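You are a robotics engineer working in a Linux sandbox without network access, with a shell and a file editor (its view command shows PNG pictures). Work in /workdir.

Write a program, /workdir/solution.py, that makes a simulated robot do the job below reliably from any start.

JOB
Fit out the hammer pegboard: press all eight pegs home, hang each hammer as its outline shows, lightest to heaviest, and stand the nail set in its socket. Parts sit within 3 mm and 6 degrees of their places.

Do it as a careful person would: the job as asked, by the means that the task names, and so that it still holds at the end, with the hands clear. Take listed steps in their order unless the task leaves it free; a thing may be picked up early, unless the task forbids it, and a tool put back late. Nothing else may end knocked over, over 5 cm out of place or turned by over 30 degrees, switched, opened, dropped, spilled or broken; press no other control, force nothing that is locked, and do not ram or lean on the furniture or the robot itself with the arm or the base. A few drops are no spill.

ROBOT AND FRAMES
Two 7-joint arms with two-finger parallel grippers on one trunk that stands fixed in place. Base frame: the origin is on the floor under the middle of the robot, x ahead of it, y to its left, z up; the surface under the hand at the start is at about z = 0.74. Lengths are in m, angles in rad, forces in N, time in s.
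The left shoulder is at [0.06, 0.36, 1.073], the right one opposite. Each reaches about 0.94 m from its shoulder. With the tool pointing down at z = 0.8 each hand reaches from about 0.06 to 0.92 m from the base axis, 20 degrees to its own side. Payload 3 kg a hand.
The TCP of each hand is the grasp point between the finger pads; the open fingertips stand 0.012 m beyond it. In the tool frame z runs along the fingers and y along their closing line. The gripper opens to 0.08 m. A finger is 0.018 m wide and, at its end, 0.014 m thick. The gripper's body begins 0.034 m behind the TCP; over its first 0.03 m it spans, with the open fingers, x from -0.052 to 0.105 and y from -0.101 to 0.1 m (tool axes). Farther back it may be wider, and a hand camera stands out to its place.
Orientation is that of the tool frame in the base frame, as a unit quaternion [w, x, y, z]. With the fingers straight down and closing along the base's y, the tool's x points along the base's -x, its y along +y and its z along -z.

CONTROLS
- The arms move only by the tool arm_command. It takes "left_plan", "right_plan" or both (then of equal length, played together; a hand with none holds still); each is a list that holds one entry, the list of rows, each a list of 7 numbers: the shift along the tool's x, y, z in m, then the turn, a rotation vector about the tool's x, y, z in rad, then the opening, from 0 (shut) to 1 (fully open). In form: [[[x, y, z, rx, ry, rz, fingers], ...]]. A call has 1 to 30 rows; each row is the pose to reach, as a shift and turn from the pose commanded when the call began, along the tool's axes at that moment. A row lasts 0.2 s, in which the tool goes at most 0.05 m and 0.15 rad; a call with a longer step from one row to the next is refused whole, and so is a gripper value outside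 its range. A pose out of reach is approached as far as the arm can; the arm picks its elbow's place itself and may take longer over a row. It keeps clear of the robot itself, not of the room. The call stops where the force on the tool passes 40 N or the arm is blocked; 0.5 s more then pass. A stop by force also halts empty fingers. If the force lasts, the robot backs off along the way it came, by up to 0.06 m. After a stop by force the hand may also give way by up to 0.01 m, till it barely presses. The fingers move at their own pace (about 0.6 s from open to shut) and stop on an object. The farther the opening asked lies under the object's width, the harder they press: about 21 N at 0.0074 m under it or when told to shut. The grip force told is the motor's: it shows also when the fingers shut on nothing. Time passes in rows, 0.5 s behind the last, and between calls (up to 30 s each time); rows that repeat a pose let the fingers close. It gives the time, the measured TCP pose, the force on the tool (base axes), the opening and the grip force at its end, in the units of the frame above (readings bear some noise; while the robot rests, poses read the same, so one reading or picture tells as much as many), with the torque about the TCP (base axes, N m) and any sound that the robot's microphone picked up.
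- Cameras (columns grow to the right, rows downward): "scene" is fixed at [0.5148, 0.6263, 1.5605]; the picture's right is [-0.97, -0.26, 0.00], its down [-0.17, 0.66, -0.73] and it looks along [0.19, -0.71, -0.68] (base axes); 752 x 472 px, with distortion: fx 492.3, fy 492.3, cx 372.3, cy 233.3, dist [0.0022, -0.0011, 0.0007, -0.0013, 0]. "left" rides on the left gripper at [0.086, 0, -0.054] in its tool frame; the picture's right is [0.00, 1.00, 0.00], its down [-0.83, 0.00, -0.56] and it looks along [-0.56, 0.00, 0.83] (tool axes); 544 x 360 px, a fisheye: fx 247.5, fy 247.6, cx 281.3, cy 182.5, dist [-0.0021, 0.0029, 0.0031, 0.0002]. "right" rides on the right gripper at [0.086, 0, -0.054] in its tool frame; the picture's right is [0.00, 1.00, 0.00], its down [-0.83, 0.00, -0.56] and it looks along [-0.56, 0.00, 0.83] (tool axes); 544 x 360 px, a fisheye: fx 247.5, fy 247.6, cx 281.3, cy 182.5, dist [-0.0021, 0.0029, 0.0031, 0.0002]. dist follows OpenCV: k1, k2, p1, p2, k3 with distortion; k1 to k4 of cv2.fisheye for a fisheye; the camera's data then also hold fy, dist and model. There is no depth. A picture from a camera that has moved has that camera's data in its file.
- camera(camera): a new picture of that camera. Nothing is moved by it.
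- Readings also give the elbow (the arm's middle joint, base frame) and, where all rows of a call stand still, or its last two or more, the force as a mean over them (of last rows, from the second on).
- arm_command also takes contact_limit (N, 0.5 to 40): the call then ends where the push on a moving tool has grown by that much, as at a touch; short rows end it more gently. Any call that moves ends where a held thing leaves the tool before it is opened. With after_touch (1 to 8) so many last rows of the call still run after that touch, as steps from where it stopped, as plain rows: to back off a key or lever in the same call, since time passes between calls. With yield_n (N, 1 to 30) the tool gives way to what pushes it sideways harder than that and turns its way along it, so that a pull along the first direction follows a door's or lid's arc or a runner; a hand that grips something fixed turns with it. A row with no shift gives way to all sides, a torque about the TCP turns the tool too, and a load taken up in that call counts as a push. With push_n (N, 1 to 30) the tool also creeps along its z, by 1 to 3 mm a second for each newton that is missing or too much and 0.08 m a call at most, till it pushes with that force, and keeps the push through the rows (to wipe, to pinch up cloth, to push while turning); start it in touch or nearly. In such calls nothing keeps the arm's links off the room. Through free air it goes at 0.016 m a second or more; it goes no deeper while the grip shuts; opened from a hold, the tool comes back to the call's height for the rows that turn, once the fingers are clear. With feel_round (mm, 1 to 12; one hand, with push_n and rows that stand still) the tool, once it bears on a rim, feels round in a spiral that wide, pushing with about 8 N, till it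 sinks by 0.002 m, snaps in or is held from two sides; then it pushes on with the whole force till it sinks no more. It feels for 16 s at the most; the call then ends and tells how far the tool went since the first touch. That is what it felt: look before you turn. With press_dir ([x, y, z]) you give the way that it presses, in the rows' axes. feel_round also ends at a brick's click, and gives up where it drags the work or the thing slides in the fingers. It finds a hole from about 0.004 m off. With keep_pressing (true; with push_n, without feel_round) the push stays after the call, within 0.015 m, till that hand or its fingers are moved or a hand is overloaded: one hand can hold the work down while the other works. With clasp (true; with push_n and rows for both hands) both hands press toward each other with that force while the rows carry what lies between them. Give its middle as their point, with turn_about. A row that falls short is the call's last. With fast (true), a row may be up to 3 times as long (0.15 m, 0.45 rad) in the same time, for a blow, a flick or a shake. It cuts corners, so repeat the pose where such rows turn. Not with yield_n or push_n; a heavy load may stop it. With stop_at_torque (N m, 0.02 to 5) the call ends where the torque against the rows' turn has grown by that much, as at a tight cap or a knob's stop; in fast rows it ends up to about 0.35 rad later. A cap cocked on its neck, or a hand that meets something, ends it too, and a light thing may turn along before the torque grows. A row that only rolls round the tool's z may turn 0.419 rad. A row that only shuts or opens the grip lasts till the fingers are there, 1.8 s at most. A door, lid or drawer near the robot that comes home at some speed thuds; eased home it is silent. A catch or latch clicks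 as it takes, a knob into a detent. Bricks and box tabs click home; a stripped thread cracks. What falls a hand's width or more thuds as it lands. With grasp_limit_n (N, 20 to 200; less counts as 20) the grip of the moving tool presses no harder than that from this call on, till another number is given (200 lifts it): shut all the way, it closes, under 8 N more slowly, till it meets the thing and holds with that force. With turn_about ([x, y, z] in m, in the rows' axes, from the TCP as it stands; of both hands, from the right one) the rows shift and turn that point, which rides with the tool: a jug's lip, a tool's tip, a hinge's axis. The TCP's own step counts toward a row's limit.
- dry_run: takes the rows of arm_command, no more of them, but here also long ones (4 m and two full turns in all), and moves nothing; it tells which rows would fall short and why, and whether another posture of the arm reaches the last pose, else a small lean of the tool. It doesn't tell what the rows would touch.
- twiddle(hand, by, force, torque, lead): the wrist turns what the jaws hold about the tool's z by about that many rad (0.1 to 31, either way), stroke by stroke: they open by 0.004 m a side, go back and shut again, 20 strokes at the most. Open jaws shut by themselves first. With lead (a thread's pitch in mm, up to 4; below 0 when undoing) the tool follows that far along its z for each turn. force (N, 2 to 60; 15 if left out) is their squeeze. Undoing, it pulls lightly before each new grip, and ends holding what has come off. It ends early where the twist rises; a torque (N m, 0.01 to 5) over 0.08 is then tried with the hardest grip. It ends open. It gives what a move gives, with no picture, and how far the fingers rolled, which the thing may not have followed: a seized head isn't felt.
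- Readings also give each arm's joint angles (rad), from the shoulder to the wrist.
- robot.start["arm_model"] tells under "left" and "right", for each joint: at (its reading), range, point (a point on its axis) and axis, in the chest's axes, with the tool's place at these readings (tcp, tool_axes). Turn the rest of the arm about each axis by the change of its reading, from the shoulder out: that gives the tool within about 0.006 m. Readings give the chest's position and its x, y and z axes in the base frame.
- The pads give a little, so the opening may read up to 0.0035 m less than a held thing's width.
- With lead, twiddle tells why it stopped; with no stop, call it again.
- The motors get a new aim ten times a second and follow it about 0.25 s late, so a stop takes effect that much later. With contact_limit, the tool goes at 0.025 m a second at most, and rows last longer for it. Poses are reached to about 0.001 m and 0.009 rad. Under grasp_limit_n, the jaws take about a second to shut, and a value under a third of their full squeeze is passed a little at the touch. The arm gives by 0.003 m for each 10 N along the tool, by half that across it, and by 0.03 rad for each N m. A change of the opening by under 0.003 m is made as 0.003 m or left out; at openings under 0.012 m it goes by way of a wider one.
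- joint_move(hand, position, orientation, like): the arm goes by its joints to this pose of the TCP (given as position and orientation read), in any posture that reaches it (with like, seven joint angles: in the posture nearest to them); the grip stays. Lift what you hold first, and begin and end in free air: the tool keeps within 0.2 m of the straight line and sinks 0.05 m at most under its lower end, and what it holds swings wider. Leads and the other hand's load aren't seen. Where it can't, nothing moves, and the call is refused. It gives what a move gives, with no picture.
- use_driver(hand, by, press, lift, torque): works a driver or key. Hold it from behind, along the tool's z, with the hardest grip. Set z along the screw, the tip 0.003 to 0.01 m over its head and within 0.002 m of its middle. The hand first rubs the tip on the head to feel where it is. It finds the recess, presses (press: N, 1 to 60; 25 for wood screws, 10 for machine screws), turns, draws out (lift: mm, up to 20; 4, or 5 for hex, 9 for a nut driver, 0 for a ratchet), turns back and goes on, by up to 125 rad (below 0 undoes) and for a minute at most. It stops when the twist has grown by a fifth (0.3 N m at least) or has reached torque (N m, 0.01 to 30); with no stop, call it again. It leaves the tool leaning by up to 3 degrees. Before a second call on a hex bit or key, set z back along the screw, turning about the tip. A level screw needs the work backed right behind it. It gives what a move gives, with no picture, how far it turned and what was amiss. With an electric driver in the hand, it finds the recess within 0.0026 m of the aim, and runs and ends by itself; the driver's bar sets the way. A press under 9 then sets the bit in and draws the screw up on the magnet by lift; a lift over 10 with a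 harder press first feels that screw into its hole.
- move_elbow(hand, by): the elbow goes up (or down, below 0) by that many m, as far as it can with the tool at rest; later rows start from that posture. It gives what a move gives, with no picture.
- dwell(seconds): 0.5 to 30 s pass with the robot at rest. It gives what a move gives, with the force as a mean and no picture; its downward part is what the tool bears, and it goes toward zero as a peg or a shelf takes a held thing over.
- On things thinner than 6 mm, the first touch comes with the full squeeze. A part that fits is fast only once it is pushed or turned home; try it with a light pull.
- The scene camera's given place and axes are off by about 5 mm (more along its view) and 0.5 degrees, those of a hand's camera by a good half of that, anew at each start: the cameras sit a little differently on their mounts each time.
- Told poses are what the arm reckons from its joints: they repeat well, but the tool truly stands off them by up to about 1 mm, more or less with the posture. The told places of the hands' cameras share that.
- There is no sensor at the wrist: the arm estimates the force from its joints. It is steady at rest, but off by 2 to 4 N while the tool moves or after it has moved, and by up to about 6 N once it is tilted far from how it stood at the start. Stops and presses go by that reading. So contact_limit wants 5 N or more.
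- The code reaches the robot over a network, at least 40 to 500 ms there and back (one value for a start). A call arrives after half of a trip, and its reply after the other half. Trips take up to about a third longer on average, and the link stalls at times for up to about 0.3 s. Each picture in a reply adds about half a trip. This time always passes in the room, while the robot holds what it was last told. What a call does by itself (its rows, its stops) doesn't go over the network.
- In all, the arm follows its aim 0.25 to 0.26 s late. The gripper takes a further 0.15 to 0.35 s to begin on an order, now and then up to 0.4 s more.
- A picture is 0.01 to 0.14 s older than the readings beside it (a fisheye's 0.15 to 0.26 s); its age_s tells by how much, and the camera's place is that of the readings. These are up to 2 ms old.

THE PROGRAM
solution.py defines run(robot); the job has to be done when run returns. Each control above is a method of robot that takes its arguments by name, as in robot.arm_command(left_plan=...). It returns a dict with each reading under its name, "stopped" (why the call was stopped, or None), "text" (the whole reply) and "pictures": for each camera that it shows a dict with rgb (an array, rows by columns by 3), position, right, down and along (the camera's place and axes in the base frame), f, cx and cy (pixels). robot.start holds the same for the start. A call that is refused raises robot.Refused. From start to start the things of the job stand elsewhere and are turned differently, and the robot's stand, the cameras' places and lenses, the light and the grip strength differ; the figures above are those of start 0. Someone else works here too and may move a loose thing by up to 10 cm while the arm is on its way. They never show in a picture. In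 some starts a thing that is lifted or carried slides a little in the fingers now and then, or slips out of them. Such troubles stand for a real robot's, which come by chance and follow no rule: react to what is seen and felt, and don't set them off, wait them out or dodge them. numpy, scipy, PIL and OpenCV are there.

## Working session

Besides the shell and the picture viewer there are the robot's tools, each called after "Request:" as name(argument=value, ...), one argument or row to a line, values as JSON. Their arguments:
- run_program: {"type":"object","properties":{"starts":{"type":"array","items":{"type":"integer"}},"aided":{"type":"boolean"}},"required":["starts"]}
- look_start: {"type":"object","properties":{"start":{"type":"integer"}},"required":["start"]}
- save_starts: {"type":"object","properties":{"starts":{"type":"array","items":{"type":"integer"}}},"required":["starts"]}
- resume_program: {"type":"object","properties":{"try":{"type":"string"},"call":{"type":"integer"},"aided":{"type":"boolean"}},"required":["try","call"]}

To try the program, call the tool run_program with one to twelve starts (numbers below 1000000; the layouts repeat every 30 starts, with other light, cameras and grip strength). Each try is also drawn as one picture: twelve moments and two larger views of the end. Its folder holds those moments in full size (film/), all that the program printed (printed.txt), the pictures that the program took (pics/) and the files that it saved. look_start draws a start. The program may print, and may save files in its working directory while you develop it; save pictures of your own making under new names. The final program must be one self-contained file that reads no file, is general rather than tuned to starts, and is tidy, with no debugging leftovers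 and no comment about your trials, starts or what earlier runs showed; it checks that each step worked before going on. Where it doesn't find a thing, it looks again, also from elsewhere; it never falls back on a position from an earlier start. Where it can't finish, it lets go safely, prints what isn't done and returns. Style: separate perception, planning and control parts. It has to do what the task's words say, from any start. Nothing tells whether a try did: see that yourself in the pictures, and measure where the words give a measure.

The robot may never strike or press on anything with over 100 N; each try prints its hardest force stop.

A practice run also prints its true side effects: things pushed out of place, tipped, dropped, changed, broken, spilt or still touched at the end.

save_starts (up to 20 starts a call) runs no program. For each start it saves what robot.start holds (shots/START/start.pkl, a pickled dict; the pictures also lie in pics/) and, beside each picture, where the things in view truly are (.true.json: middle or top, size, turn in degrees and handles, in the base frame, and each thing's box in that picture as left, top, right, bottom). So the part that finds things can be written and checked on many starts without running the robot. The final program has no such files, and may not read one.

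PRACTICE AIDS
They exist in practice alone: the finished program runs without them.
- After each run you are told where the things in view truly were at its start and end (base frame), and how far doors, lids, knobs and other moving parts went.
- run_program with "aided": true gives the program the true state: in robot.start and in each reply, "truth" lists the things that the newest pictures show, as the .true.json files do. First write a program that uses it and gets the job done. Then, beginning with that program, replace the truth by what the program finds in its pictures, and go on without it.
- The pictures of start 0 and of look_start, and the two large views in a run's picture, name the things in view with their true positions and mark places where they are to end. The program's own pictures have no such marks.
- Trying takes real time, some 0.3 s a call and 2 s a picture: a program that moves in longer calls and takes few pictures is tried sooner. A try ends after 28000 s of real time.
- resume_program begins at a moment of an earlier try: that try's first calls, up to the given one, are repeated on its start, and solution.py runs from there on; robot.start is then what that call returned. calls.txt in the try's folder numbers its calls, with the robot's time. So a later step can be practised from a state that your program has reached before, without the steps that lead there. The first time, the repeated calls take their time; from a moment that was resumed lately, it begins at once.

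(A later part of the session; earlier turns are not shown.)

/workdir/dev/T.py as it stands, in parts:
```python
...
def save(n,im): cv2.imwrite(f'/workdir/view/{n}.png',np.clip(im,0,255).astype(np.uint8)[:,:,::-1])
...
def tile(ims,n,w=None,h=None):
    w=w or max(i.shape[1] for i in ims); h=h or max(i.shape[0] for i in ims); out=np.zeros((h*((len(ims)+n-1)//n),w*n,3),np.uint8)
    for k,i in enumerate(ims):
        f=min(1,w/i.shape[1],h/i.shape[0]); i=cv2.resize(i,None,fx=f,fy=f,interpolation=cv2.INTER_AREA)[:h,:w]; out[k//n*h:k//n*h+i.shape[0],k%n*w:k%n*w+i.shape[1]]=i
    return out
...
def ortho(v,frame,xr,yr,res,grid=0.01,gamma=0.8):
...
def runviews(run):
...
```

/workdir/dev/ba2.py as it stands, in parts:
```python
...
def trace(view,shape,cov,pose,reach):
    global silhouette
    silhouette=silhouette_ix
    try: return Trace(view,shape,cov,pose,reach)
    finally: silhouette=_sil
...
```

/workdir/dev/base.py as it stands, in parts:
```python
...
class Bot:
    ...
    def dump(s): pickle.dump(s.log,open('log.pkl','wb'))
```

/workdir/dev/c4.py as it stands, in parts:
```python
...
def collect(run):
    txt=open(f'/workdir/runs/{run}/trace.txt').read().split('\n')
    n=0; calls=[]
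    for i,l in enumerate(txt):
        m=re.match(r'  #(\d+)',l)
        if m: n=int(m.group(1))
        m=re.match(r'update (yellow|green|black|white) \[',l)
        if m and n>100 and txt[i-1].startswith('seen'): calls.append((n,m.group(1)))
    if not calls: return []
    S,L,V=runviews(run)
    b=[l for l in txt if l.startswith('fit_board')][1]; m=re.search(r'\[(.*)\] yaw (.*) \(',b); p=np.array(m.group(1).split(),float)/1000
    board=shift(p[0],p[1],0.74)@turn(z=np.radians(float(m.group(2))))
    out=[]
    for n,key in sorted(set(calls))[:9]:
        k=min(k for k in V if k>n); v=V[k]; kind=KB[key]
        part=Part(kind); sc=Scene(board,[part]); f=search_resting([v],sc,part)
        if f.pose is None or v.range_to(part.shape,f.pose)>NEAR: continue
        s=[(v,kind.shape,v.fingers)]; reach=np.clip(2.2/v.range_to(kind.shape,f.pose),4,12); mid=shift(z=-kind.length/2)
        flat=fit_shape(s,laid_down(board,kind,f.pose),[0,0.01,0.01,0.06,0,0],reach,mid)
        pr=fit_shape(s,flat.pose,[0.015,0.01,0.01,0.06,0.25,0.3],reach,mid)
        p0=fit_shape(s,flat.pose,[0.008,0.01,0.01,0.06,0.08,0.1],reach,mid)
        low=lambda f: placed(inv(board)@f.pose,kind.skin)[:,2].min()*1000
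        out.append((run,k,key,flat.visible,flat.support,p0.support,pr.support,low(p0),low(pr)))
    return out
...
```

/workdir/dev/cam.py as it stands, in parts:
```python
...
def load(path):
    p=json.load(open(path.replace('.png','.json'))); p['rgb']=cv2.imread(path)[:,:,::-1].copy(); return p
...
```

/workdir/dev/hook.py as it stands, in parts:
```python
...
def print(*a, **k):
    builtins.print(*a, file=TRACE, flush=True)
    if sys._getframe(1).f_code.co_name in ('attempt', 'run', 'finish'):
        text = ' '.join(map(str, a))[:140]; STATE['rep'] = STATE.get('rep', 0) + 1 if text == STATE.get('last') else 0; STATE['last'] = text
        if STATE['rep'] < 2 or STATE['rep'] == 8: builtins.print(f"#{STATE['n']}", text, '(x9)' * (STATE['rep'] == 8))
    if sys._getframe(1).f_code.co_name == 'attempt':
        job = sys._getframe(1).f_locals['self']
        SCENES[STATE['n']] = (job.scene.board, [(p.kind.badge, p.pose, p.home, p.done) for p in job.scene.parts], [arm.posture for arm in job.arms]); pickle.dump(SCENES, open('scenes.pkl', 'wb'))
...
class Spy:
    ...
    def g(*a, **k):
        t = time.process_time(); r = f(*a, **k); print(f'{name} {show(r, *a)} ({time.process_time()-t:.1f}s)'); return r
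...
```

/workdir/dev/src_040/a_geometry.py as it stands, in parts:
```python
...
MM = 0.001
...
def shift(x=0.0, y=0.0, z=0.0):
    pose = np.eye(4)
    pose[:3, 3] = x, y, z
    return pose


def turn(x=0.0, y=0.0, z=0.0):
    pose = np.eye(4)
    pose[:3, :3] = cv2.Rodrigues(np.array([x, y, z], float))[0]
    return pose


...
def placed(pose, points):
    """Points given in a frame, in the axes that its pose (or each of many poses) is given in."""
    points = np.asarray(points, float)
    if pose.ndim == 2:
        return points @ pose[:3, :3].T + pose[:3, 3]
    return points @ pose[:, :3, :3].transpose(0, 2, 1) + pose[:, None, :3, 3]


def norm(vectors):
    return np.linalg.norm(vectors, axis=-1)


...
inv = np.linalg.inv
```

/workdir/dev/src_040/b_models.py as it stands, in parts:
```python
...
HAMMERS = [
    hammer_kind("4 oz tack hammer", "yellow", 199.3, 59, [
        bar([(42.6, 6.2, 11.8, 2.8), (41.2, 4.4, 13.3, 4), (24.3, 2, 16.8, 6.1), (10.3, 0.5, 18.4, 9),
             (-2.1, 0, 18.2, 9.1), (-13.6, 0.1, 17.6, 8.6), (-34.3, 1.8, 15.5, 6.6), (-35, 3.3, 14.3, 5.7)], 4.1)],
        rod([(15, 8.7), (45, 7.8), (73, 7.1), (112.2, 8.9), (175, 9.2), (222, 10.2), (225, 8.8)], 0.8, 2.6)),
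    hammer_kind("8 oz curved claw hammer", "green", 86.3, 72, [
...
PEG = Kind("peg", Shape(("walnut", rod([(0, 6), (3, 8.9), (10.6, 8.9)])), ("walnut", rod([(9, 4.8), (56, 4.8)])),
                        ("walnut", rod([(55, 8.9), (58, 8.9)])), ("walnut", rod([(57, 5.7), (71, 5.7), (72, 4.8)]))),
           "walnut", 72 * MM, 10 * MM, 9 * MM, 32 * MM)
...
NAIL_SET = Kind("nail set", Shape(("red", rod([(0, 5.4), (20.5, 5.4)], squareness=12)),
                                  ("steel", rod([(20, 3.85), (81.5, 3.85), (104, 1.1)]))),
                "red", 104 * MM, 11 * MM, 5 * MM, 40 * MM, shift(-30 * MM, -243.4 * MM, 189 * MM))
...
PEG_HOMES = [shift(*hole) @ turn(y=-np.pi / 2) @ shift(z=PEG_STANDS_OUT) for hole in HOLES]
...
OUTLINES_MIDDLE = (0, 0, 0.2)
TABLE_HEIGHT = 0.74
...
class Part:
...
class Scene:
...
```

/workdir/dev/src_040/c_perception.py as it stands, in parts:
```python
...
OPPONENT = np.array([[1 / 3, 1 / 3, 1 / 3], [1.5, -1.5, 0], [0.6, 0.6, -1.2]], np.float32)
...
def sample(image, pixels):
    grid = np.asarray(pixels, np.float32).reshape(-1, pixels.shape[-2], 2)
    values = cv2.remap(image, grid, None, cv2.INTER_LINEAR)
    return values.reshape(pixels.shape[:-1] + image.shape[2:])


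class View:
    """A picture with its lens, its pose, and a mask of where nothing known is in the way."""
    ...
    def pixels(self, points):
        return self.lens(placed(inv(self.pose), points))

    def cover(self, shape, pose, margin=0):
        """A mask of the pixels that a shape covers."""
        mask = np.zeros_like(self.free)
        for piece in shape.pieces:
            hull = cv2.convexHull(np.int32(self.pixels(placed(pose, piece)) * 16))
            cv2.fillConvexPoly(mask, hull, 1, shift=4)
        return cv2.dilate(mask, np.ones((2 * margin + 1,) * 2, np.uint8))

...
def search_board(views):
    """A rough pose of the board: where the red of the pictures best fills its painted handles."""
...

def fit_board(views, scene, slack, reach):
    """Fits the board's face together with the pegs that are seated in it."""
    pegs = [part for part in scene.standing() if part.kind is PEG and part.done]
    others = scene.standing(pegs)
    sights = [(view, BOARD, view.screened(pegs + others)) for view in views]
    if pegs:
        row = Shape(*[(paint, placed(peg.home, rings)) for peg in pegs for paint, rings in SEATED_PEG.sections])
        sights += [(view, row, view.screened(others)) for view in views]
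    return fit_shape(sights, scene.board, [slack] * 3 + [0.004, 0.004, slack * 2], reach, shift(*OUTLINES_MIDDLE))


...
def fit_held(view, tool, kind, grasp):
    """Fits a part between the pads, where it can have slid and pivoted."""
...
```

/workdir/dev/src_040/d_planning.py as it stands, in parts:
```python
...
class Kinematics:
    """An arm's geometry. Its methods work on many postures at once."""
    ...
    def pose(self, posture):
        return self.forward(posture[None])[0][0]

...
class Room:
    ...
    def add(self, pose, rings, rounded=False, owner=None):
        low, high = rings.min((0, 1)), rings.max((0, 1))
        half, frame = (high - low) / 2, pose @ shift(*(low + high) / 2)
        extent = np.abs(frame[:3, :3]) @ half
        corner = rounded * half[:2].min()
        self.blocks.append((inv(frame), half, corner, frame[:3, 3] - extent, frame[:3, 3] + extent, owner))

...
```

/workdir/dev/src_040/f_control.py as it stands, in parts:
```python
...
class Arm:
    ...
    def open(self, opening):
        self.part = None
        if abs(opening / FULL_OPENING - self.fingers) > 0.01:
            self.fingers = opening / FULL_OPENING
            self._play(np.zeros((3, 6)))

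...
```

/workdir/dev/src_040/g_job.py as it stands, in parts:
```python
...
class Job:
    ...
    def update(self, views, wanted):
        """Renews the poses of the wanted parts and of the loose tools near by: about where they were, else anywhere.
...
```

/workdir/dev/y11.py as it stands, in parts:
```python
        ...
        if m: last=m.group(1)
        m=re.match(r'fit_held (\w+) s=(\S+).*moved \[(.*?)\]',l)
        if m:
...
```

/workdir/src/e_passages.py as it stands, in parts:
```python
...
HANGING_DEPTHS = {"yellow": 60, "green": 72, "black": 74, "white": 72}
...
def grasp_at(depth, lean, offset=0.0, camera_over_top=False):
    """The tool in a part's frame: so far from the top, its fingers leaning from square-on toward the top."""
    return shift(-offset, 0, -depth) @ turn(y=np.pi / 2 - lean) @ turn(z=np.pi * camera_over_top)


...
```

```bash
cd /workdir && sed -n 190,330p src/e_passages.py; cat src/a_geometry.py | sed -n 1,80p; ls dev
```

```text
    return Passage([board @ home @ shift(z=out) @ grasp for out in outs],
                   opening_for(PEG, grasp), part, grasp, slice(2), cost, home)


def pushing_passages(part, board):
    """With shut fingers against the knob of a peg that is in its hole."""
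    knob, tips = board @ part.home, shift(z=-12 * MM)
    return [Passage([knob @ shift(z=out) @ turn(z=roll) @ grasp_at(0, END_ON + tilt) @ tips
                     for out in (0.07, 0.016, 0, 0.07)], 0.0, part, cost=4 * abs(tilt))
            for roll in PEG_ROLLS for tilt in PEG_TILTS]


def hanging_passage(part, home, grasp, board, cost=0.0):
    """In over the knobs of the pegs, down onto their shanks, and away."""
    rise, aside = way_over_knobs(part, grasp)
    offsets = ((-0.11, aside, rise), (-0.08, aside, rise), (0, aside, rise), (0, 0, 3 * MM), (0, 0, 0), (-0.085, 0, 0))
    return Passage([board @ shift(*offset) @ home @ HANDLE_OUT @ grasp for offset in offsets],
                   opening_for(part.kind, grasp), part, grasp, slice(3), cost, home)


def standing_passage(part, home, grasp, board, cost=0.0):
    """Over the socket, down into it, and away."""
    tool = board @ home @ grasp
    over = moved(tool, board, z=SOCKET_TOP + 6 * MM + NAIL_SET.length - home[2, 3])
    poses = [moved(over, board, x=-0.075), moved(over, board, x=-0.03), over, tool, moved(tool, board, x=-0.07)]
    return Passage(poses, opening_for(NAIL_SET, grasp), part, grasp, slice(3), cost, home)


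def way_over_knobs(part, grasp):
    """The rise and sideways shift with which a held hammer and its hand pass the pegs with the widest gap."""
    points = placed(part.kind.home, np.vstack([part.kind.skin, placed(grasp, hand_points(part.kind.width))]))
    points = points[points[:, 0] > -PEG_STANDS_OUT - 0.01]
    knobs = HOLES[np.argsort(abs(HOLES[:, 1] - part.kind.home[1, 3]))[:2], 1:]
    ways = np.mgrid[-3:3.1:0.5, 5:25].reshape(2, -1).T * MM
    gaps = norm(points[:, None, None, 1:] + ways[:, None] - knobs).min((0, 2))
    aside, rise = ways[np.argmax(gaps - 0.03 * np.abs(ways).sum(1))]
    return rise, aside


def homing_passage(part, goal, grasp, board, cost=0.0):
    passage = {PEG: pressing_passage, NAIL_SET: standing_passage}.get(part.kind, hanging_passage)
    return passage(part, goal, grasp, board, cost)


def homing_passages(part, home, grasp, board, cost=0.0):
    """The passages that take a part, held in this grasp, to its home; a peg may go in at any roll."""
    return [homing_passage(part, home @ turn(z=roll), grasp, board, cost)
            for roll in (PEG_ROLLS if part.kind is PEG else [0])]


def rest_posture(kinematics, posture):
    """A posture that keeps an arm out of the other one's way."""
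    rest = shift(0.35, 0.5 * np.sign(kinematics.points[0, 1]), 1.2) @ turn(y=np.pi)
    return kinematics.solve(rest[None], posture[None], 30, ease=0.6)[0][0]


def lying_places(kind, board):
    """Poses in which a part can be laid down, each with a cost: on the rack first, a tool's top toward the board."""
    if kind is PEG:
        places = [(shift(-0.185) @ turn(z=angle) @ shift(PEG.length / 2), 3) for angle in (np.pi, 1.6, -1.6)]
    else:
        places = [(shift(x), 0) for x in (-0.11, -0.1, -0.14)]
    places += [(shift(x, y), 0.3 + abs(y) + 5 * (kind is PEG))
               for x in (-0.08, -0.11) for y in (-0.115, 0.115, -0.15, 0.15, -0.2, 0.2, -0.26, 0.26)]
    drop = shift(z=max(9 * MM - kind.rest_height, 0))    # room for the fingertips under a thin part
    return [(drop @ laid_down(board, kind, board @ place @ LYING), cost) for place, cost in places]


def standing_places(kind, scene):
    """Poses in which a part can be stood in the rack, each with a cost."""
    return [(pose, 0) for place in scene.free_rack_places() for pose in place @ SPINS if kind is PEG]


def looking_passages(target, board, span):
    """Single poses from which a hand's camera looks at a point from so far."""
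    passages = []
    for pitch in (-0.3, 0, 0.3):
        for yaw in (0, 0.5, -0.5):
            tool = moved(shift(*target), board) @ turn(z=yaw) @ turn(y=np.pi - pitch)
            along = tool[:3, :3] @ CAMERA_ALONG
            tool[:3, 3] -= span * along + tool[:3, :3] @ CAMERA_PLACE
            passages.append(Passage([tool], FULL_OPENING, cost=0.5 * (abs(pitch) + abs(yaw))))
    return passages


def best_homings(planners, part, home, board):
    """Yields arms with the best passage home for each grasp, the best first."""
    passages = [passage for grasp, cost in homing_grasps(part, board)
                for passage in homing_passages(part, home, grasp, board, cost)]
    seen = set()
    for arm, passage in merge(*[zip(repeat(arm), planner.ranked(passages)) for arm, planner in planners.items()],
                              key=lambda choice: choice[1].cost):
        if (arm, id(passage.grasp)) not in seen:
            seen.add((arm, id(passage.grasp)))
            yield arm, passage


def plan_fetch(planners, parts, home, board):
    """An arm and its passage to pick one of these like parts in a grasp that takes it home, or None."""
    for arm, homing in best_homings(planners, parts[0], home, board):
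        picks = [pick for part in parts for pick in picking_passages(part, part.pose, homing.grasp, board)]
        pick = planners[arm].best(picks, homing.posture)
        if pick:
            return arm, pick


def best_choice(planners, passages, batch=300):
    """The arm and the passage that are best for it, or None. A long list is gone through batch by batch."""
    for first in range(0, len(passages), batch):
        choices = [(arm, planner.best(passages[first:first + batch])) for arm, planner in planners.items()]
        if choices := [choice for choice in choices if choice[1]]:
            return min(choices, key=lambda choice: choice[1].cost)


def fetching_places(planners, part, scene):
    """Yields lists of places from which a part can be fetched home, the best first.

    A peg has to stand in the rack for that; it is laid down only to be gripped anew.
    """
    rests = lying_places(part.kind, scene.board)
    if part.kind is PEG:
        yield from (standing_places(PEG, scene), rests)
        return
    for arm, homing in best_homings(planners, part, part.kind.home, scene.board):
        picks = [picking_passages(part, pose, homing.grasp, scene.board, cost)[0] for pose, cost in rests]
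        for pick in planners[arm].ranked(picks, homing.posture):
            yield [(pick.poses[1] @ inv(homing.grasp), 0)]


def plan_relay(planners, part, scene):
    """An arm, its passage to pick a part, and poses to put it down in from where it can be fetched; or None."""
    board = scene.board
    picks = [(arm, planner.best(picking_passages(part, part.pose, grasp, board, cost)))
             for arm, planner in planners.items() for grasp, cost in carrying_grasps(part, board)]
    picks = sorted([choice for choice in picks if choice[1]], key=lambda choice: choice[1].cost)
    for places in fetching_places(planners, part, scene) if picks else ():
        for arm, pick in picks:
            if planners[arm].best([laying_passage(part, pose, pick.grasp, board) for pose, _ in places]):
                return arm, pick, places
"""Fits out the hammer pegboard: presses the pegs home, hangs the hammers and stands the nail set.

The file has six parts: geometry, models, perception, planning, control and the job.
A pose is a 4 x 4 matrix. Tables of shapes are in mm, all else is in m, rad and N.
"""
from dataclasses import dataclass, replace
from heapq import merge
from itertools import cycle, product, repeat

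import cv2
import numpy as np
from scipy.spatial.transform import Rotation

MM = 0.001


class Setback(Exception):
    """A step did not work; the job may look again and retry."""


class Slip(Setback):
    """A part has left the fingers."""


# ======================================================================================
# Geometry
# ======================================================================================

def shift(x=0.0, y=0.0, z=0.0):
    pose = np.eye(4)
    pose[:3, 3] = x, y, z
    return pose


def turn(x=0.0, y=0.0, z=0.0):
    pose = np.eye(4)
    pose[:3, :3] = cv2.Rodrigues(np.array([x, y, z], float))[0]
    return pose


def step(six):
    """The pose made of a shift and a rotation vector."""
    return shift(*six[:3]) @ turn(*six[3:])


def step_between(start, end):
    """The shift and rotation vector that lead from one pose to another, in the axes of the first."""
    change = inv(start) @ end
    return np.r_[change[:3, 3], Rotation.from_matrix(change[:3, :3]).as_rotvec()]


def line(start, end, count):
    """Evenly spaced poses after start, up to end."""
    whole = step_between(start, end)
    return [start @ step(whole * (k + 1) / count) for k in range(count)]


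def placed(pose, points):
    """Points given in a frame, in the axes that its pose (or each of many poses) is given in."""
    points = np.asarray(points, float)
    if pose.ndim == 2:
        return points @ pose[:3, :3].T + pose[:3, 3]
    return points @ pose[:, :3, :3].transpose(0, 2, 1) + pose[:, None, :3, 3]


def norm(vectors):
    return np.linalg.norm(vectors, axis=-1)


def distance(pose, other):
    return norm(pose[:3, 3] - other[:3, 3])


def is_upright(pose):
    return pose[2, 2] > 0.9


inv = np.linalg.inv
T.py
ba1.py
ba2.py
ba3.pkl
ba3.py
ba4.pkl
ba4.py
ba5.py
ba6.py
base.py
bf.py
boardcams.pkl
c1.py
c2.py
c3.py
c4.py
c5.py
c6.py
c7.py
c8.py
c9.py
cam.py
d1.py
d10.py
d11.py
d12.py
d2.py
d3.py
d4.py
d5.py
d6.py
d7.py
d8.py
d9.py
ds.py
e1.py
e2.py
e3.py
e4.py
e5.py
e6.py
e7.py
e8.py
ed.py
ev.py
ev1.py
ev2.py
ext1.py
ext2.py
ext3.py
fin.py
h1.py
h2.py
h3.py
h4.py
hook.py
kin.py
kinb.py
m1.py
m2.py
m3.py
m4.py
mk.sh
mkx.sh
mode
mont.py
p1.py
p2.py
p3.py
p4.py
p5.py
p6.py
p7.py
pp.py
prof.pkl
q1.py
q2.py
q3.py
q4.py
q5.py
q6.py
q7.py
r1.py
resume.py
s1.py
s2.py
s3.py
sb.sh
show.sh
solution_027.py
solution_040.py
src_013
src_014
src_015
src_018
src_020
src_024
src_027
src_030
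src_032
src_033
src_038
src_040
startcams.pkl
sweep.py
t1.py
t2.py
v1.py
v2.py
w1.pkl
w1.py
w2.py
w3.py
w4.py
x_cal.py
x_drop.py
x_nail.py
x_pin.py
x_press.py
x_second.py
x_slip.py
y1.py
y10.py
y11.py
y12.py
y2.py
y3.py
y4.py
y5.py
y6.py
y7.py
y8.py
y9.py
z1.py
z2.py
z3.py
z4.py
z5.pkl
z5.py
z6.py
z7.pkl
z7.py
```

```bash
cd /workdir && cat src/d_planning.py
```

```text
# ======================================================================================
# Planning
# ======================================================================================

class Kinematics:
    """An arm's geometry. Its methods work on many postures at once."""

    NEARLY_STRAIGHT = 0.55
    JOINT_GIVE = 3.4e-4    # rad for each N m
    BALL_RADII = np.array([75, 75, 80, 80, 80, 75, 60, 55, 55, 60, 58, 52, 52, 52, 52]) * MM

    def __init__(self, model, chest):
        self.zero = np.array(model["at"])
        self.low, self.high = np.array(model["range"]).T
        self.low[3] = self.NEARLY_STRAIGHT
        self.points = np.add(model["point"], chest)
        self.axes = model["axis"] / norm(model["axis"])[:, None]
        self.tool = shift(*np.add(model["tcp"], chest))
        self.tool[:3, :3] = Rotation.from_matrix(np.transpose(model["tool_axes"])).as_matrix()
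        self.seeds = np.random.default_rng(0).uniform([-0.6, -0.3, -1, 1, -2.6, 0, -3.3],
                                                      [1.4, 1.2, 1, 2.4, 2.6, 1.4, 1.8], (36, 7))

    def forward(self, postures):
        """The tool's poses, and a point and the direction of each joint's axis."""
        link = np.tile(np.eye(4), (len(postures), 1, 1))
        points, axes = [], []
        for point, axis, angles in zip(self.points, self.axes, (postures - self.zero).T[..., None, None]):
            points.append(link[:, :3] @ np.r_[point, 1])
            axes.append(link[:, :3, :3] @ axis)
            twist = np.zeros((4, 4))
            twist[:3, :3] = np.cross(np.eye(3), axis)
            twist[:3, 3] = np.cross(point, axis)
            link = link @ (np.eye(4) + np.sin(angles) * twist + (1 - np.cos(angles)) * (twist @ twist))
        return link @ self.tool, np.stack(points, 1), np.stack(axes, 1)

    def pose(self, posture):
        return self.forward(posture[None])[0][0]

    def balls(self, postures):
        """The middles of the balls that enclose the arm's links."""
        tools, points, axes = self.forward(postures)
        shoulder, elbow, wrist = points[:, 1], points[:, 3], points[:, 4]
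        forearm, across = wrist - elbow, axes[:, 5]
        middles = [shoulder + share * (points[:, 2] - shoulder) for share in (0.4, 0.8)]
        middles += [elbow + side * axes[:, 3] for side in (-0.045, 0.045)]
        middles += [elbow + share * forearm + aside * across
                    for share, aside in ((0.25, 0), (0.45, 0.01), (0.62, 0.045), (0.8, 0.07), (1, 0.075), (1, 0))]
        middles += [(wrist + placed(tools, [(0, 0, -0.207)])[:, 0]) / 2]
        behind_hand = placed(tools, np.outer([-0.12, -0.16, -0.2, -0.245], [0, 0, 1]))
        return np.concatenate([np.stack(middles, 1), behind_hand], 1)

    def give(self, posture, force):
        """How far the tool is moved by a force on it."""
        tools, points, axes = self.forward(posture[None])
        effect = np.cross(axes[0], tools[0, :3, 3] - points[0])
        return self.JOINT_GIVE * effect.T @ (effect @ force)

    def margin(self, postures):
        return np.minimum(postures - self.low, self.high - postures)

    def solve(self, goals, postures, steps, ease=0.0, turn_weight=0.3):
        """Postures near the given ones that put the tool at the goals, and which of them do.

        ease draws the joints away from their limits on the way.
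        """
        for count in range(steps, -1, -1):
            tools, points, axes = self.forward(postures)
            spin = np.cross(tools[:, :3, :3], goals[:, :3, :3], axis=1).sum(2) / 2
            angle = np.arctan2(norm(spin), ((tools[:, :3, :3] * goals[:, :3, :3]).sum((1, 2)) - 1) / 2)
            error = np.c_[(goals - tools)[:, :3, 3], spin * (turn_weight * angle / (norm(spin) + 1e-12))[:, None]]
            if count == 0:
                return postures, norm(error) < MM
            effect = np.concatenate([np.cross(axes, tools[:, None, :3, 3] - points), turn_weight * axes], 2)
            jacobian = effect.transpose(0, 2, 1)
            drift = ease * (count > 5) * (np.exp(4 * (self.low - postures)) - np.exp(4 * (postures - self.high)))
            missing = error[..., None] - jacobian @ drift[..., None]
            change = drift + (effect @ np.linalg.solve(jacobian @ effect + 1e-5 * np.eye(6), missing))[..., 0]
            change *= np.minimum(1, 0.4 / (np.abs(change).max(1, keepdims=True) + 1e-9))
            postures = np.clip(postures + change, self.low, self.high)


class Room:
    """What a moving arm has to keep clear of, as blocks whose edges along z may be rounded."""

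    HORIZON = 0.04
    GIVE_OF_TOPS = 3 * MM    # fingertips and parts come close to the table and the rack on purpose

    def __init__(self, scene):
        self.blocks = []
        for name, rings in FURNITURE.items():
            self.add(scene.board @ shift(z=-self.GIVE_OF_TOPS * (name in TOPS)), rings)
        self.add(np.eye(4), ROBOT_STAND)
        for part in scene.standing():
            for paint, rings in part.shape.sections:
                self.add(part.pose, rings, paint != "steel", part)

    def add(self, pose, rings, rounded=False, owner=None):
        low, high = rings.min((0, 1)), rings.max((0, 1))
        half, frame = (high - low) / 2, pose @ shift(*(low + high) / 2)
        extent = np.abs(frame[:3, :3]) @ half
        corner = rounded * half[:2].min()
        self.blocks.append((inv(frame), half, corner, frame[:3, 3] - extent, frame[:3, 3] + extent, owner))

    def add_arm(self, kinematics, posture):
        for middle, radius in zip(kinematics.balls(posture[None])[0], kinematics.BALL_RADII):
            self.add(shift(*middle), np.array([[[-radius] * 3, [radius] * 3]]), rounded=True)
        self.add(kinematics.pose(posture), hand_points(FULL_OPENING)[None])
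        self.add(shift(*kinematics.points[0]), ARM_BASE, rounded=True)

    def gaps(self, points, radii=0.0, without=None):
        """The least gap of each row of points or balls, up to the horizon."""
        def outside(excess):
            return norm(np.maximum(excess, 0)) + np.minimum(excess.max(1), 0)

        flat = points.reshape(-1, 3)
        columns, reach = flat.T.copy(), self.HORIZON + np.max(radii)
        least, most = columns.min(1) - reach, columns.max(1) + reach
        gaps = np.full(len(flat), reach)
        for to_block, half, corner, low, high, owner in self.blocks:
            if (low < most).all() and (high > least).all() and not (owner and owner is without):
                near = np.flatnonzero(((columns > low[:, None] - reach) & (columns < high[:, None] + reach)).all(0))
                excess = np.abs(placed(to_block, flat[near])) - half
                sideways = outside(excess[:, :2] + corner) - corner
                gaps[near] = np.minimum(gaps[near], outside(np.c_[sideways, excess[:, 2]]))
        return np.minimum((gaps.reshape(points.shape[:-1]) - radii).min(-1), self.HORIZON)

    def gap_along(self, poses, points, without=None):
        dense = poses[:1] + [pose for start, end in zip(poses, poses[1:])
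                             for pose in line(start, end, 1 + int(distance(start, end) / 0.007))]
        return self.gaps(placed(np.array(dense), points), without=without).min()


@dataclass
class Passage:
    """Poses that the tool goes through in straight lines."""
    poses: list
    opening: float
    part: Part = None
    grasp: np.ndarray = None    # the tool in the part's frame
    carried: slice = None       # the poses between which the part has to stay clear as well
    cost: float = 0.0
    goal: np.ndarray = None     # where it leaves the part, in the board's frame
    posture: np.ndarray = None  # to begin in
    grips: bool = True          # else the fingers stay as they are and bear on top of the part

    def sweeps(self):
        """Stretches of the way, each with the points of the tool's frame that have to stay clear along it."""
        if self.grasp is None:
            return [(self.poses, hand_points(self.opening))]
        empty, holding = (slice(2), slice(1, None)) if self.goal is None else (slice(-2, None), slice(-1))
        span = self.part.kind.span(self.grasp) if self.grips else self.opening
        sweeps = [(self.poses[empty], hand_points(self.opening)), (self.poses[holding], hand_points(span))]
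        if self.carried:
            sweeps.append((self.poses[self.carried], placed(inv(self.grasp), self.part.kind.skin)))
        return sweeps


class Planner:
    """Chooses passages and routes for one arm in the room as it stands."""

    LEAST_MARGIN = 0.06
    LEAST_GAP = 1.5 * MM
    TRAVEL_GAP = 0.025
    STRIDE = 0.7
    DETOURS = [(0, 0, 0), (-0.04, 0, 0.04), (-0.1, 0, 0.06), (0, 0, 0.15), (-0.15, 0, 0.15), (-0.2, 0, 0.03),
               (-0.15, 0, 0.3), (-0.28, 0, 0.2)]

    def __init__(self, kinematics, posture, room, whim=0.0):
        """whim is the most that chance adds to a cost, so that a retry may go about it another way."""
        self.kinematics, self.posture, self.room, self.whim = kinematics, posture, room, whim

    def ranked(self, passages, onward=None):
        """Yields the passages that the arm can take, the best first; onward is the posture that it needs next."""
        waiting = sorted(self._with_postures(passages, onward), key=lambda passage: passage.cost)
        checked = []
        while waiting or checked:
            if checked and (not waiting or checked[0].cost <= waiting[0].cost):
                yield checked.pop(0)
                continue
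            passage = waiting.pop(0)
            gap = self.gap(passage)
            if gap > self.LEAST_GAP:
                passage.cost += 3 * np.exp(-gap / (2 * MM))
                checked = sorted(checked + [passage], key=lambda passage: passage.cost)

    def best(self, passages, onward=None):
        return next(self.ranked(passages, onward), None)

    def gap(self, passage):
        """The least gap that the hand and its load leave along a passage."""
        gap = np.inf
        for poses, points in passage.sweeps():
            if gap > 0:
                gap = min(gap, self.room.gap_along(poses, points, passage.part))
        return gap

    def _with_postures(self, passages, onward):
        """Copies of the passages that are in reach, each with its best posture and the cost of that."""
        if not passages:
            return []
        arm = self.kinematics
        seeds = np.vstack([self.posture, self.posture if onward is None else onward, arm.seeds])
        goals = np.array([passage.poses for passage in passages])
        owner = np.arange(len(passages)).repeat(len(seeds))
        first, reached = arm.solve(goals[owner, 0], np.tile(seeds, (len(passages), 1)), 24, ease=0.6)
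        last, cost = first, np.zeros(len(first))
        for index in range(goals.shape[1]):
            owner, first, last, cost = owner[reached], first[reached], last[reached], cost[reached]
            if not len(owner):
                return []
            before, (last, reached) = last, arm.solve(goals[owner, index], last, 5)
            margin, gap = arm.margin(last).min(1), self.room.gaps(arm.balls(last), arm.BALL_RADII)
            reached &= (margin > self.LEAST_MARGIN) & (gap > 0.01) & (np.abs(last - before).max(1) < 0.7)
            cost = np.maximum(cost, 2 * np.exp(-margin / 0.15) + 2 * np.exp(-gap / 0.012))
        cost += 0.08 * norm(first - self.posture) + (0 if onward is None else 0.08 * norm(last - onward))
        cost += 2 * np.maximum(0, arm.points[1, 2] + 0.1 - arm.forward(first)[1][:, 3, 2])
        cost += self.whim * np.random.random(len(passages))[owner]
        best = {owner[k]: k for k in np.argsort(-cost) if reached[k]}
        return [replace(passages[index], posture=first[k], cost=passages[index].cost + cost[k])
                for index, k in best.items()]

    def route(self, goal, points):
        """Postures that lead to a goal posture with these points of the tool's frame kept clear, or None.

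        The first of them is reached by a straight line, and so is the goal from the last.
        """
        start, end = self.roomy(self.posture, points), self.roomy(goal, points)
        stops = self._between(start, end, points)
        if stops is None:
            out = self._between(start, self.kinematics.zero, points)
            back = self._between(self.kinematics.zero, end, points)
            if out is not None and back is not None:
                stops = np.vstack([out, back[1:]])
        return stops

    def roomy(self, posture, points):
        """A posture at the end of a short straight way that leaves the travel gap, or as much of it as can be had."""
        arm = self.kinematics
        tool = arm.pose(posture)
        ways = [(0, 0, 0)] + [length * np.array(way) for length in (0.025, 0.05, 0.08)
                              for way in ((-1, 0, 0), (0, 0, 1), (-0.7, 0, 0.7), -tool[:3, 2])]
        goals = np.array([shift(*way) @ tool for way in ways])
        postures, reached = arm.solve(goals, np.tile(posture, (len(ways), 1)), 6)
        reached &= self.room.gaps(arm.balls(postures), arm.BALL_RADII) > 0.01
        gaps = self.room.gaps(placed(goals, points))
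        for index in np.argsort(0.03 * norm(ways) - np.minimum(gaps, self.TRAVEL_GAP)):
            if index == 0:
                return posture
            if reached[index] and self.room.gap_along([tool, goals[index]], points) > min(gaps[0], 0.005) - MM:
                return postures[index]

    def _between(self, start, end, points):
        """Stops on a blend of two postures that is bent to take the tool along a line or an arc."""
        arm = self.kinematics
        shares = np.linspace(0, 1, 25)[:, None]
        blend = start + shares * (end - start)
        ends = arm.forward(blend[[0, -1]])[0][:, :3, 3]
        best, best_slack = None, -0.4 * self.TRAVEL_GAP
        for detour in self.DETOURS:
            aims = np.tile(np.eye(4), (len(shares), 1, 1))
            aims[:, :3, 3] = ends[0] + shares * (ends[1] - ends[0]) + np.sin(np.pi * shares) * detour
            curve = np.clip(arm.solve(aims, blend, 10, turn_weight=0)[0], arm.low + 0.05, arm.high - 0.05)
            gone = np.r_[0, np.cumsum(np.abs(np.diff(curve, axis=0)).max(1))]
            legs = max(int(gone[-1] / self.STRIDE) + 1, 3 if any(detour) else 1)
            stops = np.vstack([start, curve[np.searchsorted(gone, np.linspace(0, gone[-1], legs + 1)[1:-1])], end])
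            slack = self._slack(stops, points)
            if slack > best_slack:
                best, best_slack = stops, slack
            if slack > -MM:
                break
        return best

    def _slack(self, stops, points):
        """By how much the way through these postures keeps the travel gap, which narrows toward tight ends."""
        arm = self.kinematics
        dense = np.vstack([np.linspace(a, b, 3 + int(np.abs(b - a).max() / 0.04)) for a, b in zip(stops, stops[1:])])
        spots = placed(arm.forward(dense)[0], points)
        gaps = np.minimum(self.room.gaps(spots), self.room.gaps(arm.balls(dense), arm.BALL_RADII))
        wanted = [gaps[end] + 0.15 * norm(spots - spots[end]).max(1) for end in (0, -1)]
        wanted = np.minimum(np.minimum(*wanted), self.TRAVEL_GAP)
        return (gaps - wanted).min() if gaps.min() > min(gaps[0], gaps[-1], 0.01) - 2 * MM else -np.inf
```

```bash
cd /workdir && sed -n 494,512p runs/043_start106126/calls.txt | cut -c1-330; grep -l "refused a move" runs/*/trace.txt runs/*/printed.txt 2>/dev/null; python3 - <<'EOF'
exec(open('/workdir/dev/T.py').read())
S,L=pickle.load(open('/workdir/runs/043_start106126/log.pkl','rb'))
K=Kinematics(S['arm_model']['right'],S['chest position'])
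print(K.low,K.high)
for n in (378,382,383,423,494,495,498,501):
    name,kw,r=L[n-1]; print(n,name,np.array(r['right_joint angles']),np.round(kw.get('like',[]),3),r['right_elbow'])
EOF
```

```text
494 946.6 s joint_move
495 948.6 s arm_command
496 949.8 s dwell
497 950.0 s camera
498 952.3 s arm_command
499 957.4 s dwell
500 957.7 s camera
501 960.1 s joint_move
502 961.8 s joint_move
503 963.5 s joint_move
504 965.8 s arm_command
505 970.1 s arm_command
506 971.9 s arm_command
507 974.4 s arm_command
508 976.4 s joint_move
509 979.0 s joint_move
510 980.8 s joint_move
511 983.5 s joint_move
512 985.3 s joint_move
runs/043_start106126/trace.txt
runs/043_start106126/printed.txt
[-2.8623 -1.7279 -2.8623  0.55   -2.8623 -0.576  -3.6477] [2.8623 1.7279 2.8623 3.0369 2.8623 3.1241 2.0769]
378 joint_move [ 1.096  0.942 -0.735  1.754 -2.363  1.11   0.058] [ 1.103  0.949 -0.746  1.753 -2.359  1.108  0.068] [0.2431, -0.1261, 1.2089]
382 arm_command [ 1.091  0.942 -0.731  1.752 -2.363  1.117  0.059] [] [0.2439, -0.1271, 1.2091]
383 joint_move [ 0.955  0.995 -0.565  1.691 -2.377  1.442  0.005] [ 0.948  0.991 -0.557  1.692 -2.384  1.448  0.005] [0.2711, -0.1379, 1.1869]
423 joint_move [ 0.969  1.004 -0.581  1.688 -2.363  1.436  0.016] [ 0.95   0.99  -0.559  1.695 -2.385  1.446  0.008] [0.269, -0.1359, 1.1839]
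494 joint_move [ 1.091  0.942 -0.731  1.754 -2.367  1.117  0.056] [ 1.103  0.949 -0.746  1.753 -2.359  1.108  0.068] [0.244, -0.1271, 1.2088]
495 arm_command [ 1.023  0.997 -0.717  1.63  -2.367  1.066  0.04 ] [] [0.262, -0.1332, 1.1921]
498 arm_command [ 1.087  0.941 -0.728  1.752 -2.367  1.117  0.054] [] [0.244, -0.127, 1.2101]
501 joint_move [ 0.951  0.716 -0.382  1.719 -1.854  0.958 -0.614] [ 0.96   0.719 -0.39   1.718 -1.851  0.959 -0.611] [0.239, -0.1622, 1.2611]
```

```bash
cd /workdir && cat > dev/bd.py <<'EOF'
# dataset of board views with a held part
exec(open('/workdir/dev/T.py').read())
import re,os
OUT=[]
kinds={k.badge:k for k in HAMMERS+[PEG,NAIL_SET]}
order=['yellow','green','black','white','red']
for f in sorted(glob.glob('/workdir/runs/*/trace.txt')):
    run=f.split('/')[3]
    if int(run[:3])<24 or not os.path.exists(f.replace('trace.txt','log.pkl')): continue
    Ls=open(f).read().split('\n')
    if not any(l.startswith('fit_held white') for l in Ls): continue
    S,L,V=runviews(run)
    ks=sorted(V)
    sc=Scene(None,[])
    def setb(p):
        x,y,_=placed(p,OUTLINES_MIDDLE); return shift(x,y,TABLE_HEIGHT)@turn(z=np.arctan2(p[1,0],p[0,0]))
    vs=[V[k] for k in ks[:2]]
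    sc.board=search_board(vs); fit=fit_board(vs,sc,0.012,10); sc.board=setb(fit.pose)
    fit=fit_board([V[k] for k in ks[2:4]],sc,0.005,8)
    m=[l for l in Ls if l.startswith('fit_board')][1]
    told=np.array(re.search(r'\[(.*)\]',m).group(1).split(),float)
    if fit.support<0.8 or abs(fit.pose[:3,3]*1000-told).max()>1: print('skip',run,fit.support,fit.pose[:3,3]*1000,told); continue
    board=setb(fit.pose); n=0; hist=[]; cnt=0; seen=set()
    for i,l in enumerate(Ls):
        m=re.match(r'  #(\d+) t=\d+ \w+ (\w)',l)
        if m: n=int(m.group(1)); hand=m.group(2)
        m=re.match(r'fit_board s=([\d.]+) v=([\d.]+) w=([\d.]+) \[(.*)\] yaw (.*) \(',l)
        if not m or n==0: continue
        p=re.match(r'fit_held (\w+)',Ls[i-1]); pos=np.array(m.group(4).split(),float)
        if p and p.group(1) in order and n+2 in V and (p.group(1) not in seen or run.startswith('043')):
            b=p.group(1); seen.add(b); v=V[n+2]; kind=kinds[b]
            parts=[Part(PEG,board@h,h,True) for h in PEG_HOMES]+[Part(kinds[o],board@kinds[o].home,kinds[o].home,True) for o in order[:order.index(b)] if not (run=='043_start106126' and o=='white')]
            tool=v.tool
            # the grasp as it is if the part is about upright before its home
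            loc=inv(board)@tool
            lean=0.47 if b!='red' else 0
            depth=HANGING_DEPTHS[b]*MM if b!='red' else 0.011
            gs=[grasp_at(depth,le,o*MM,b!='red') for le in ((0.47,0.36) if b!='red' else (0,0.15,-0.15,-0.3)) for o in (2,)]
            fh=max([fit_held(v,tool,kind,g) for g in gs],key=lambda f:f.support)
            if fh.support>0.6 and b in('white','red','black'):
                v.fingers|=v.cover(kind.shape,fh.pose,4)
                v.rgb=v.rgb.astype(np.uint8); v.colour=None; v.read=None; v.truth=None
                OUT.append(dict(run=run,n=n+2,badge=b,view=v.__dict__,board=board,parts=[(p.kind.badge,p.pose,p.home) for p in parts],old=(float(m.group(1)),pos),hist=list(hist),hand=hand)); cnt+=1
        hist.append((hand,p.group(1) if p else None,pos,float(m.group(5)),float(m.group(1))))
    print(run,cnt,flush=True)
pickle.dump(OUT,open('/workdir/dev/bd.pkl','wb'))
EOF
time python3 dev/bd.py 2>&1 | tr '\n' ';' | cut -c1-3000; ls -la dev/bd.pkl
```

```text
024_start16850 3;024_start17961 3;024_start30014 3;024_start31015 3;skip 024_start32056 0.79433495 [917.3676  85.3191 741.4162] [917.2  85.2 741.5];024_start33107 3;024_start34128 3;024_start35149 3;024_start36200 3;skip 024_start37222 0.7495523 [872.5688 -16.7726 736.2603] [872.2 -17.2 735.2];024_start38274 3;024_start39295 3;025_start6 3;025_start8 3;026_start1 3;026_start10 3;026_start2 3;026_start4 3;026_start6 2;026_start9 3;027_start40020 3;027_start41041 3;027_start42062 3;027_start43083 3;027_start44104 3;027_start45125 3;027_start46146 3;027_start47167 3;027_start48188 3;027_start49209 3;027_start50230 3;027_start51251 3;029_start13 3;029_start51251 3;030_start52002 3;030_start53023 2;030_start54044 3;030_start55065 3;030_start56086 3;030_start57107 2;030_start58128 3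;030_start59149 3;030_start60170 3;030_start61191 3;030_start62212 3;030_start63233 3;031_start24 2;031_start25 3;031_start26 3;031_start27 2;skip 031_start28 0.7948718 [870.3267 -14.0678 737.5217] [870.3 -14.1 737.5];031_start29 3;032_start14 3;032_start15 2;032_start16 2;032_start17 2;032_start18 3;032_start19 3;033_start64254 3;033_start65275 3;033_start66296 3;033_start67317 3;033_start68338 3;033_start69359 3;033_start70380 3;033_start71401 3;033_start72422 3;033_start73443 3;033_start74464 3;033_start75496 3;034_start4 3;034_start5 2;034_start6 2;034_start7 2;034_start8 3;034_start9 3;037_start4 3;037_start5 2;037_start6 3;037_start7 2;037_start8 2;037_start9 3;038_start10 3;038_start11 3;038_start12 3;038_start13 3;038_start14 3;038_start15 3;039_start16 3;039_start19 3;039_start5 3;039_start8 2;skip 043_start103063 0.7465787 [872.1152 -15.3492 737.7124] [872.1 -15.3 737.7];043_start106126 13;
-rw-r--r-- 1 agent agent 260370254 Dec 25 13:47 dev/bd.pkl
real	6m47.812s
user	6m21.783s
sys	0m42.137s
```

```bash
cd /workdir && cat > dev/bl.py <<'EOF'
exec(open('/workdir/dev/T.py').read())
kinds={k.badge:k for k in HAMMERS+[PEG,NAIL_SET]}
D=pickle.load(open('/workdir/dev/bd.pkl','rb'))
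def get(d):
    v=View.__new__(View); v.__dict__.update(d['view']); v.rgb=np.float32(v.rgb); v.colour=cv2.GaussianBlur(v.rgb,(0,0),0.6)@OPPONENT.T
    return v,Scene(d['board'],[Part(kinds[b],p,h,True) for b,p,h in d['parts']])
EOF
cat > dev/b1.py <<'EOF'
exec(open('/workdir/dev/bl.py').read())
ims=[]
sel=[d for d in D if d['badge']=='black'][::8][:12]
for d in sel:
    v,sc=get(d); f=fit_board([v],sc,0.003,8)
    # frame with x=up, y=left on the face
    F=f.pose@np.array([[0,0,-1,0],[0,1,0,0],[1,0,0,0],[0,0,0,1.]])
    im=ortho(v,F,(0.2,0.37),(-0.3,0.3),0.0007,grid=0.02); cv2.putText(im,d['run'][9:]+' %.2f'%f.support,(40,40),0,0.5,(255,0,0)); ims.append(im)
save('a',tile(ims,2))
EOF
python3 dev/b1.py
```

```text
(no output)
```

View /workdir/view/a.png

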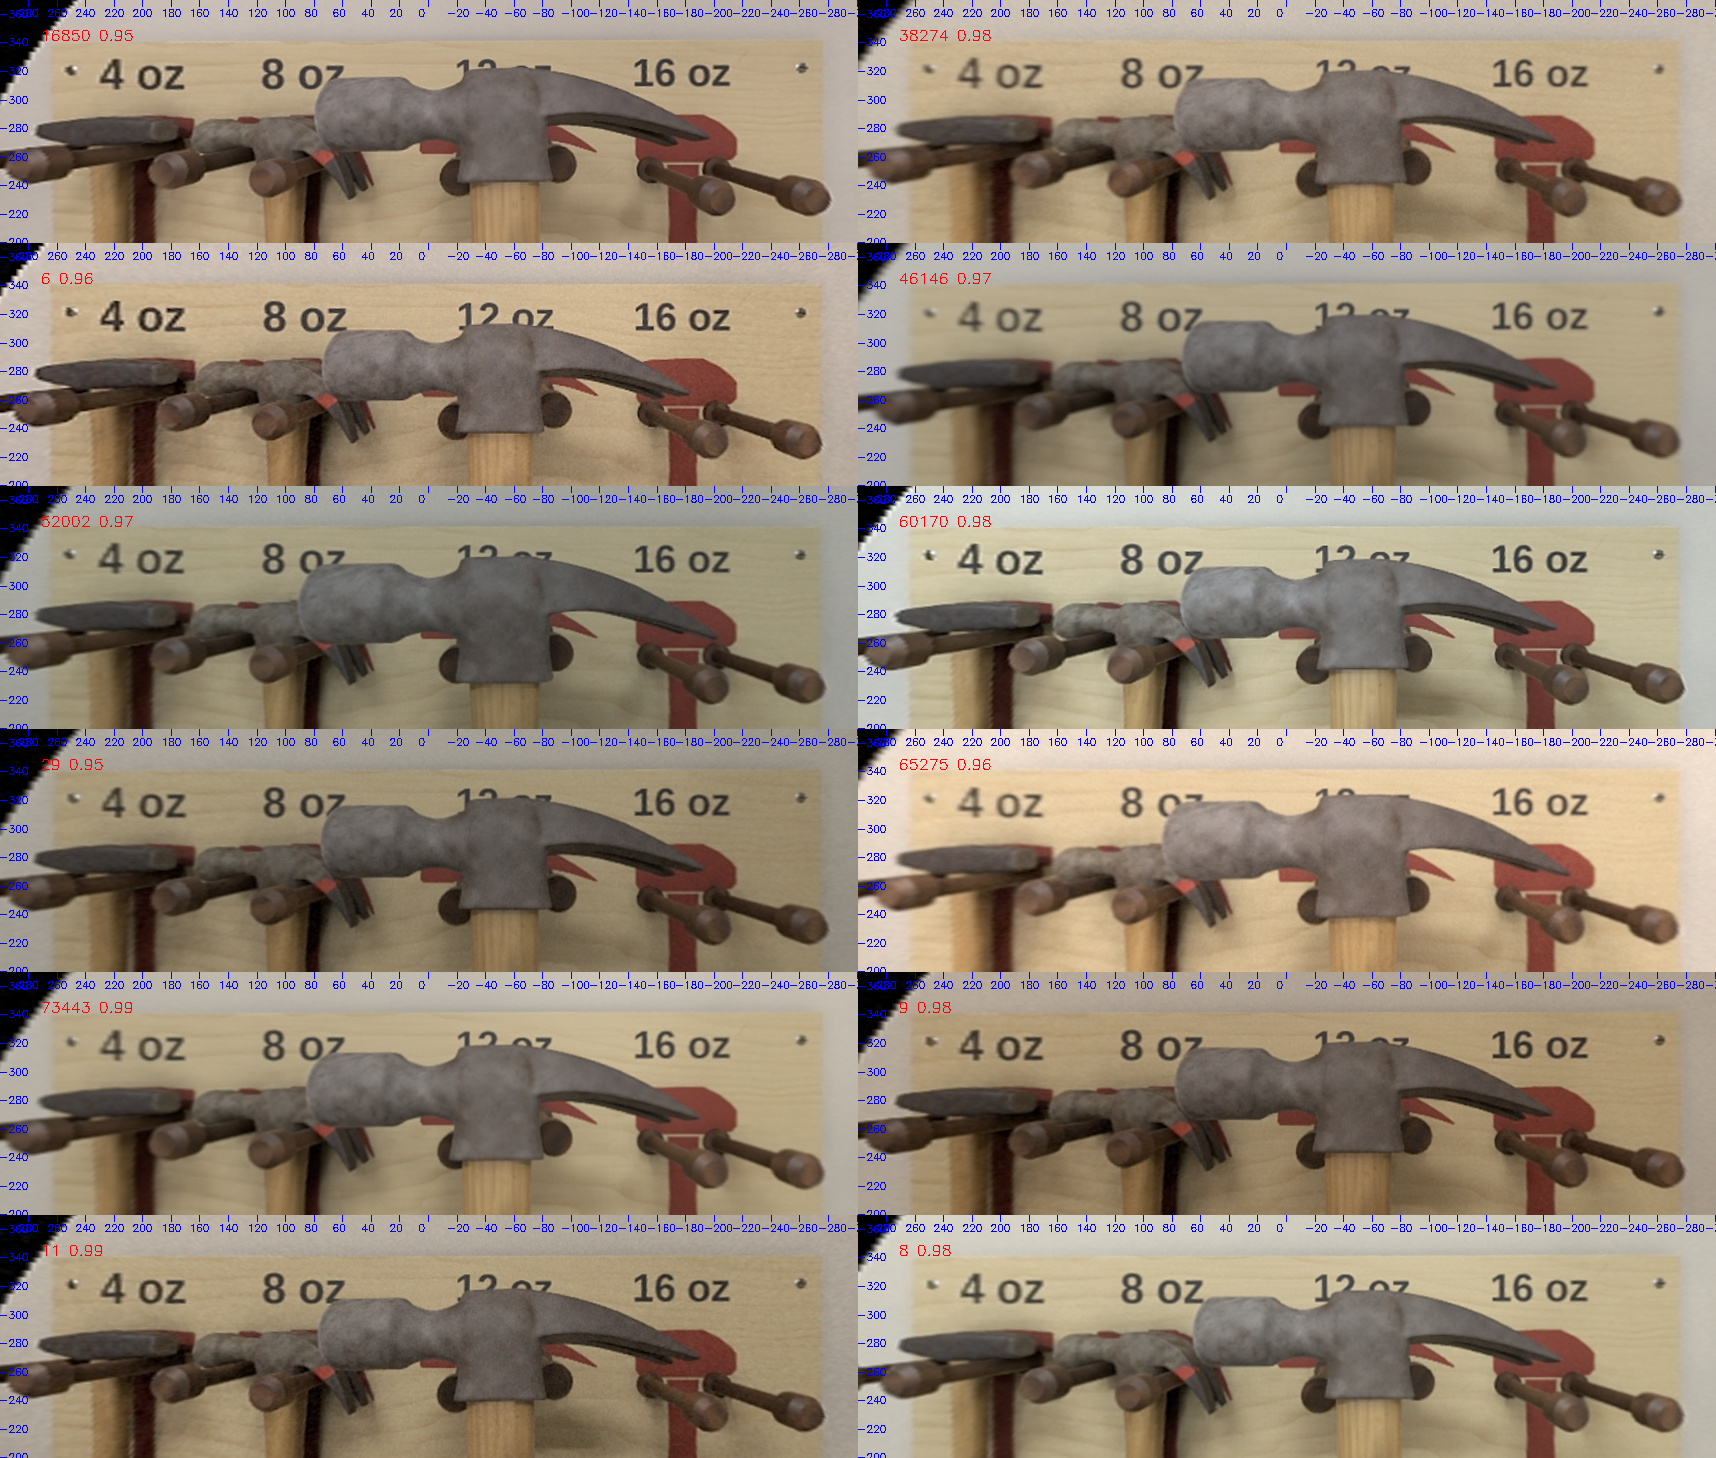

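```bash
cd /workdir && cat > dev/b2.py <<'EOF'
exec(open('/workdir/dev/bl.py').read())
R=[];acc=0;n=0
for d in [d for d in D if d['badge']=='black']:
    v,sc=get(d); f=fit_board([v],sc,0.003,8)
    if f.support<0.93: continue
    def prof(P):
        c=sample(v.colour,v.pixels(placed(f.pose,P))).mean(0); g=norm(np.gradient(cv2.GaussianBlur(c,(1,0),0.01,sigmaY=4) if 0 else c,axis=0)); g=np.convolve(g,np.hanning(11),'same'); return g.argmax(),g.max()/5/0.25/c[:,0].mean()
    t=np.arange(-6,6.01,0.25)
    out=[]
    for y0,y1 in((-265,-180),(-120,0),(100,240)):
        Y,Z=np.meshgrid(np.linspace(y0,y1,40),342+t,indexing='ij'); k,s=prof(np.stack([0*Y,Y,Z],-1)*MM); out.append(342+t[k])
    for y in (-276,264):
        Z,Y=np.meshgrid(np.linspace(295,338,40),y+t,indexing='ij'); k,s=prof(np.stack([0*Y,Y,Z],-1)*MM); out.append(y+t[k])
    R.append(out)
    F=f.pose@np.array([[0,0,-1,0],[0,1,0,0],[1,0,0,0],[0,0,0,1.]])
    im=ortho(v,F,(0.29,0.355),(-0.29,-0.12),0.00015,grid=0.005); acc=acc+np.float32(im); n+=1
R=np.array(R); print(len(R),np.median(R,0),R.std(0)); print(np.percentile(R,[5,25,75,95],axis=0))
save('a',acc/n)
EOF
python3 dev/b2.py
```

```text
87 [ 342.25  342.    341.5  -275.    263.75] [0.4073 0.2192 0.3111 0.5789 1.107 ]
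[[ 341.5    341.575  341.075 -275.75   261.75 ]
 [ 342.     342.     341.25  -275.25   263.   ]
 [ 342.5    342.25   341.75  -274.5    264.25 ]
 [ 342.75   342.25   342.    -274.     265.175]]
```

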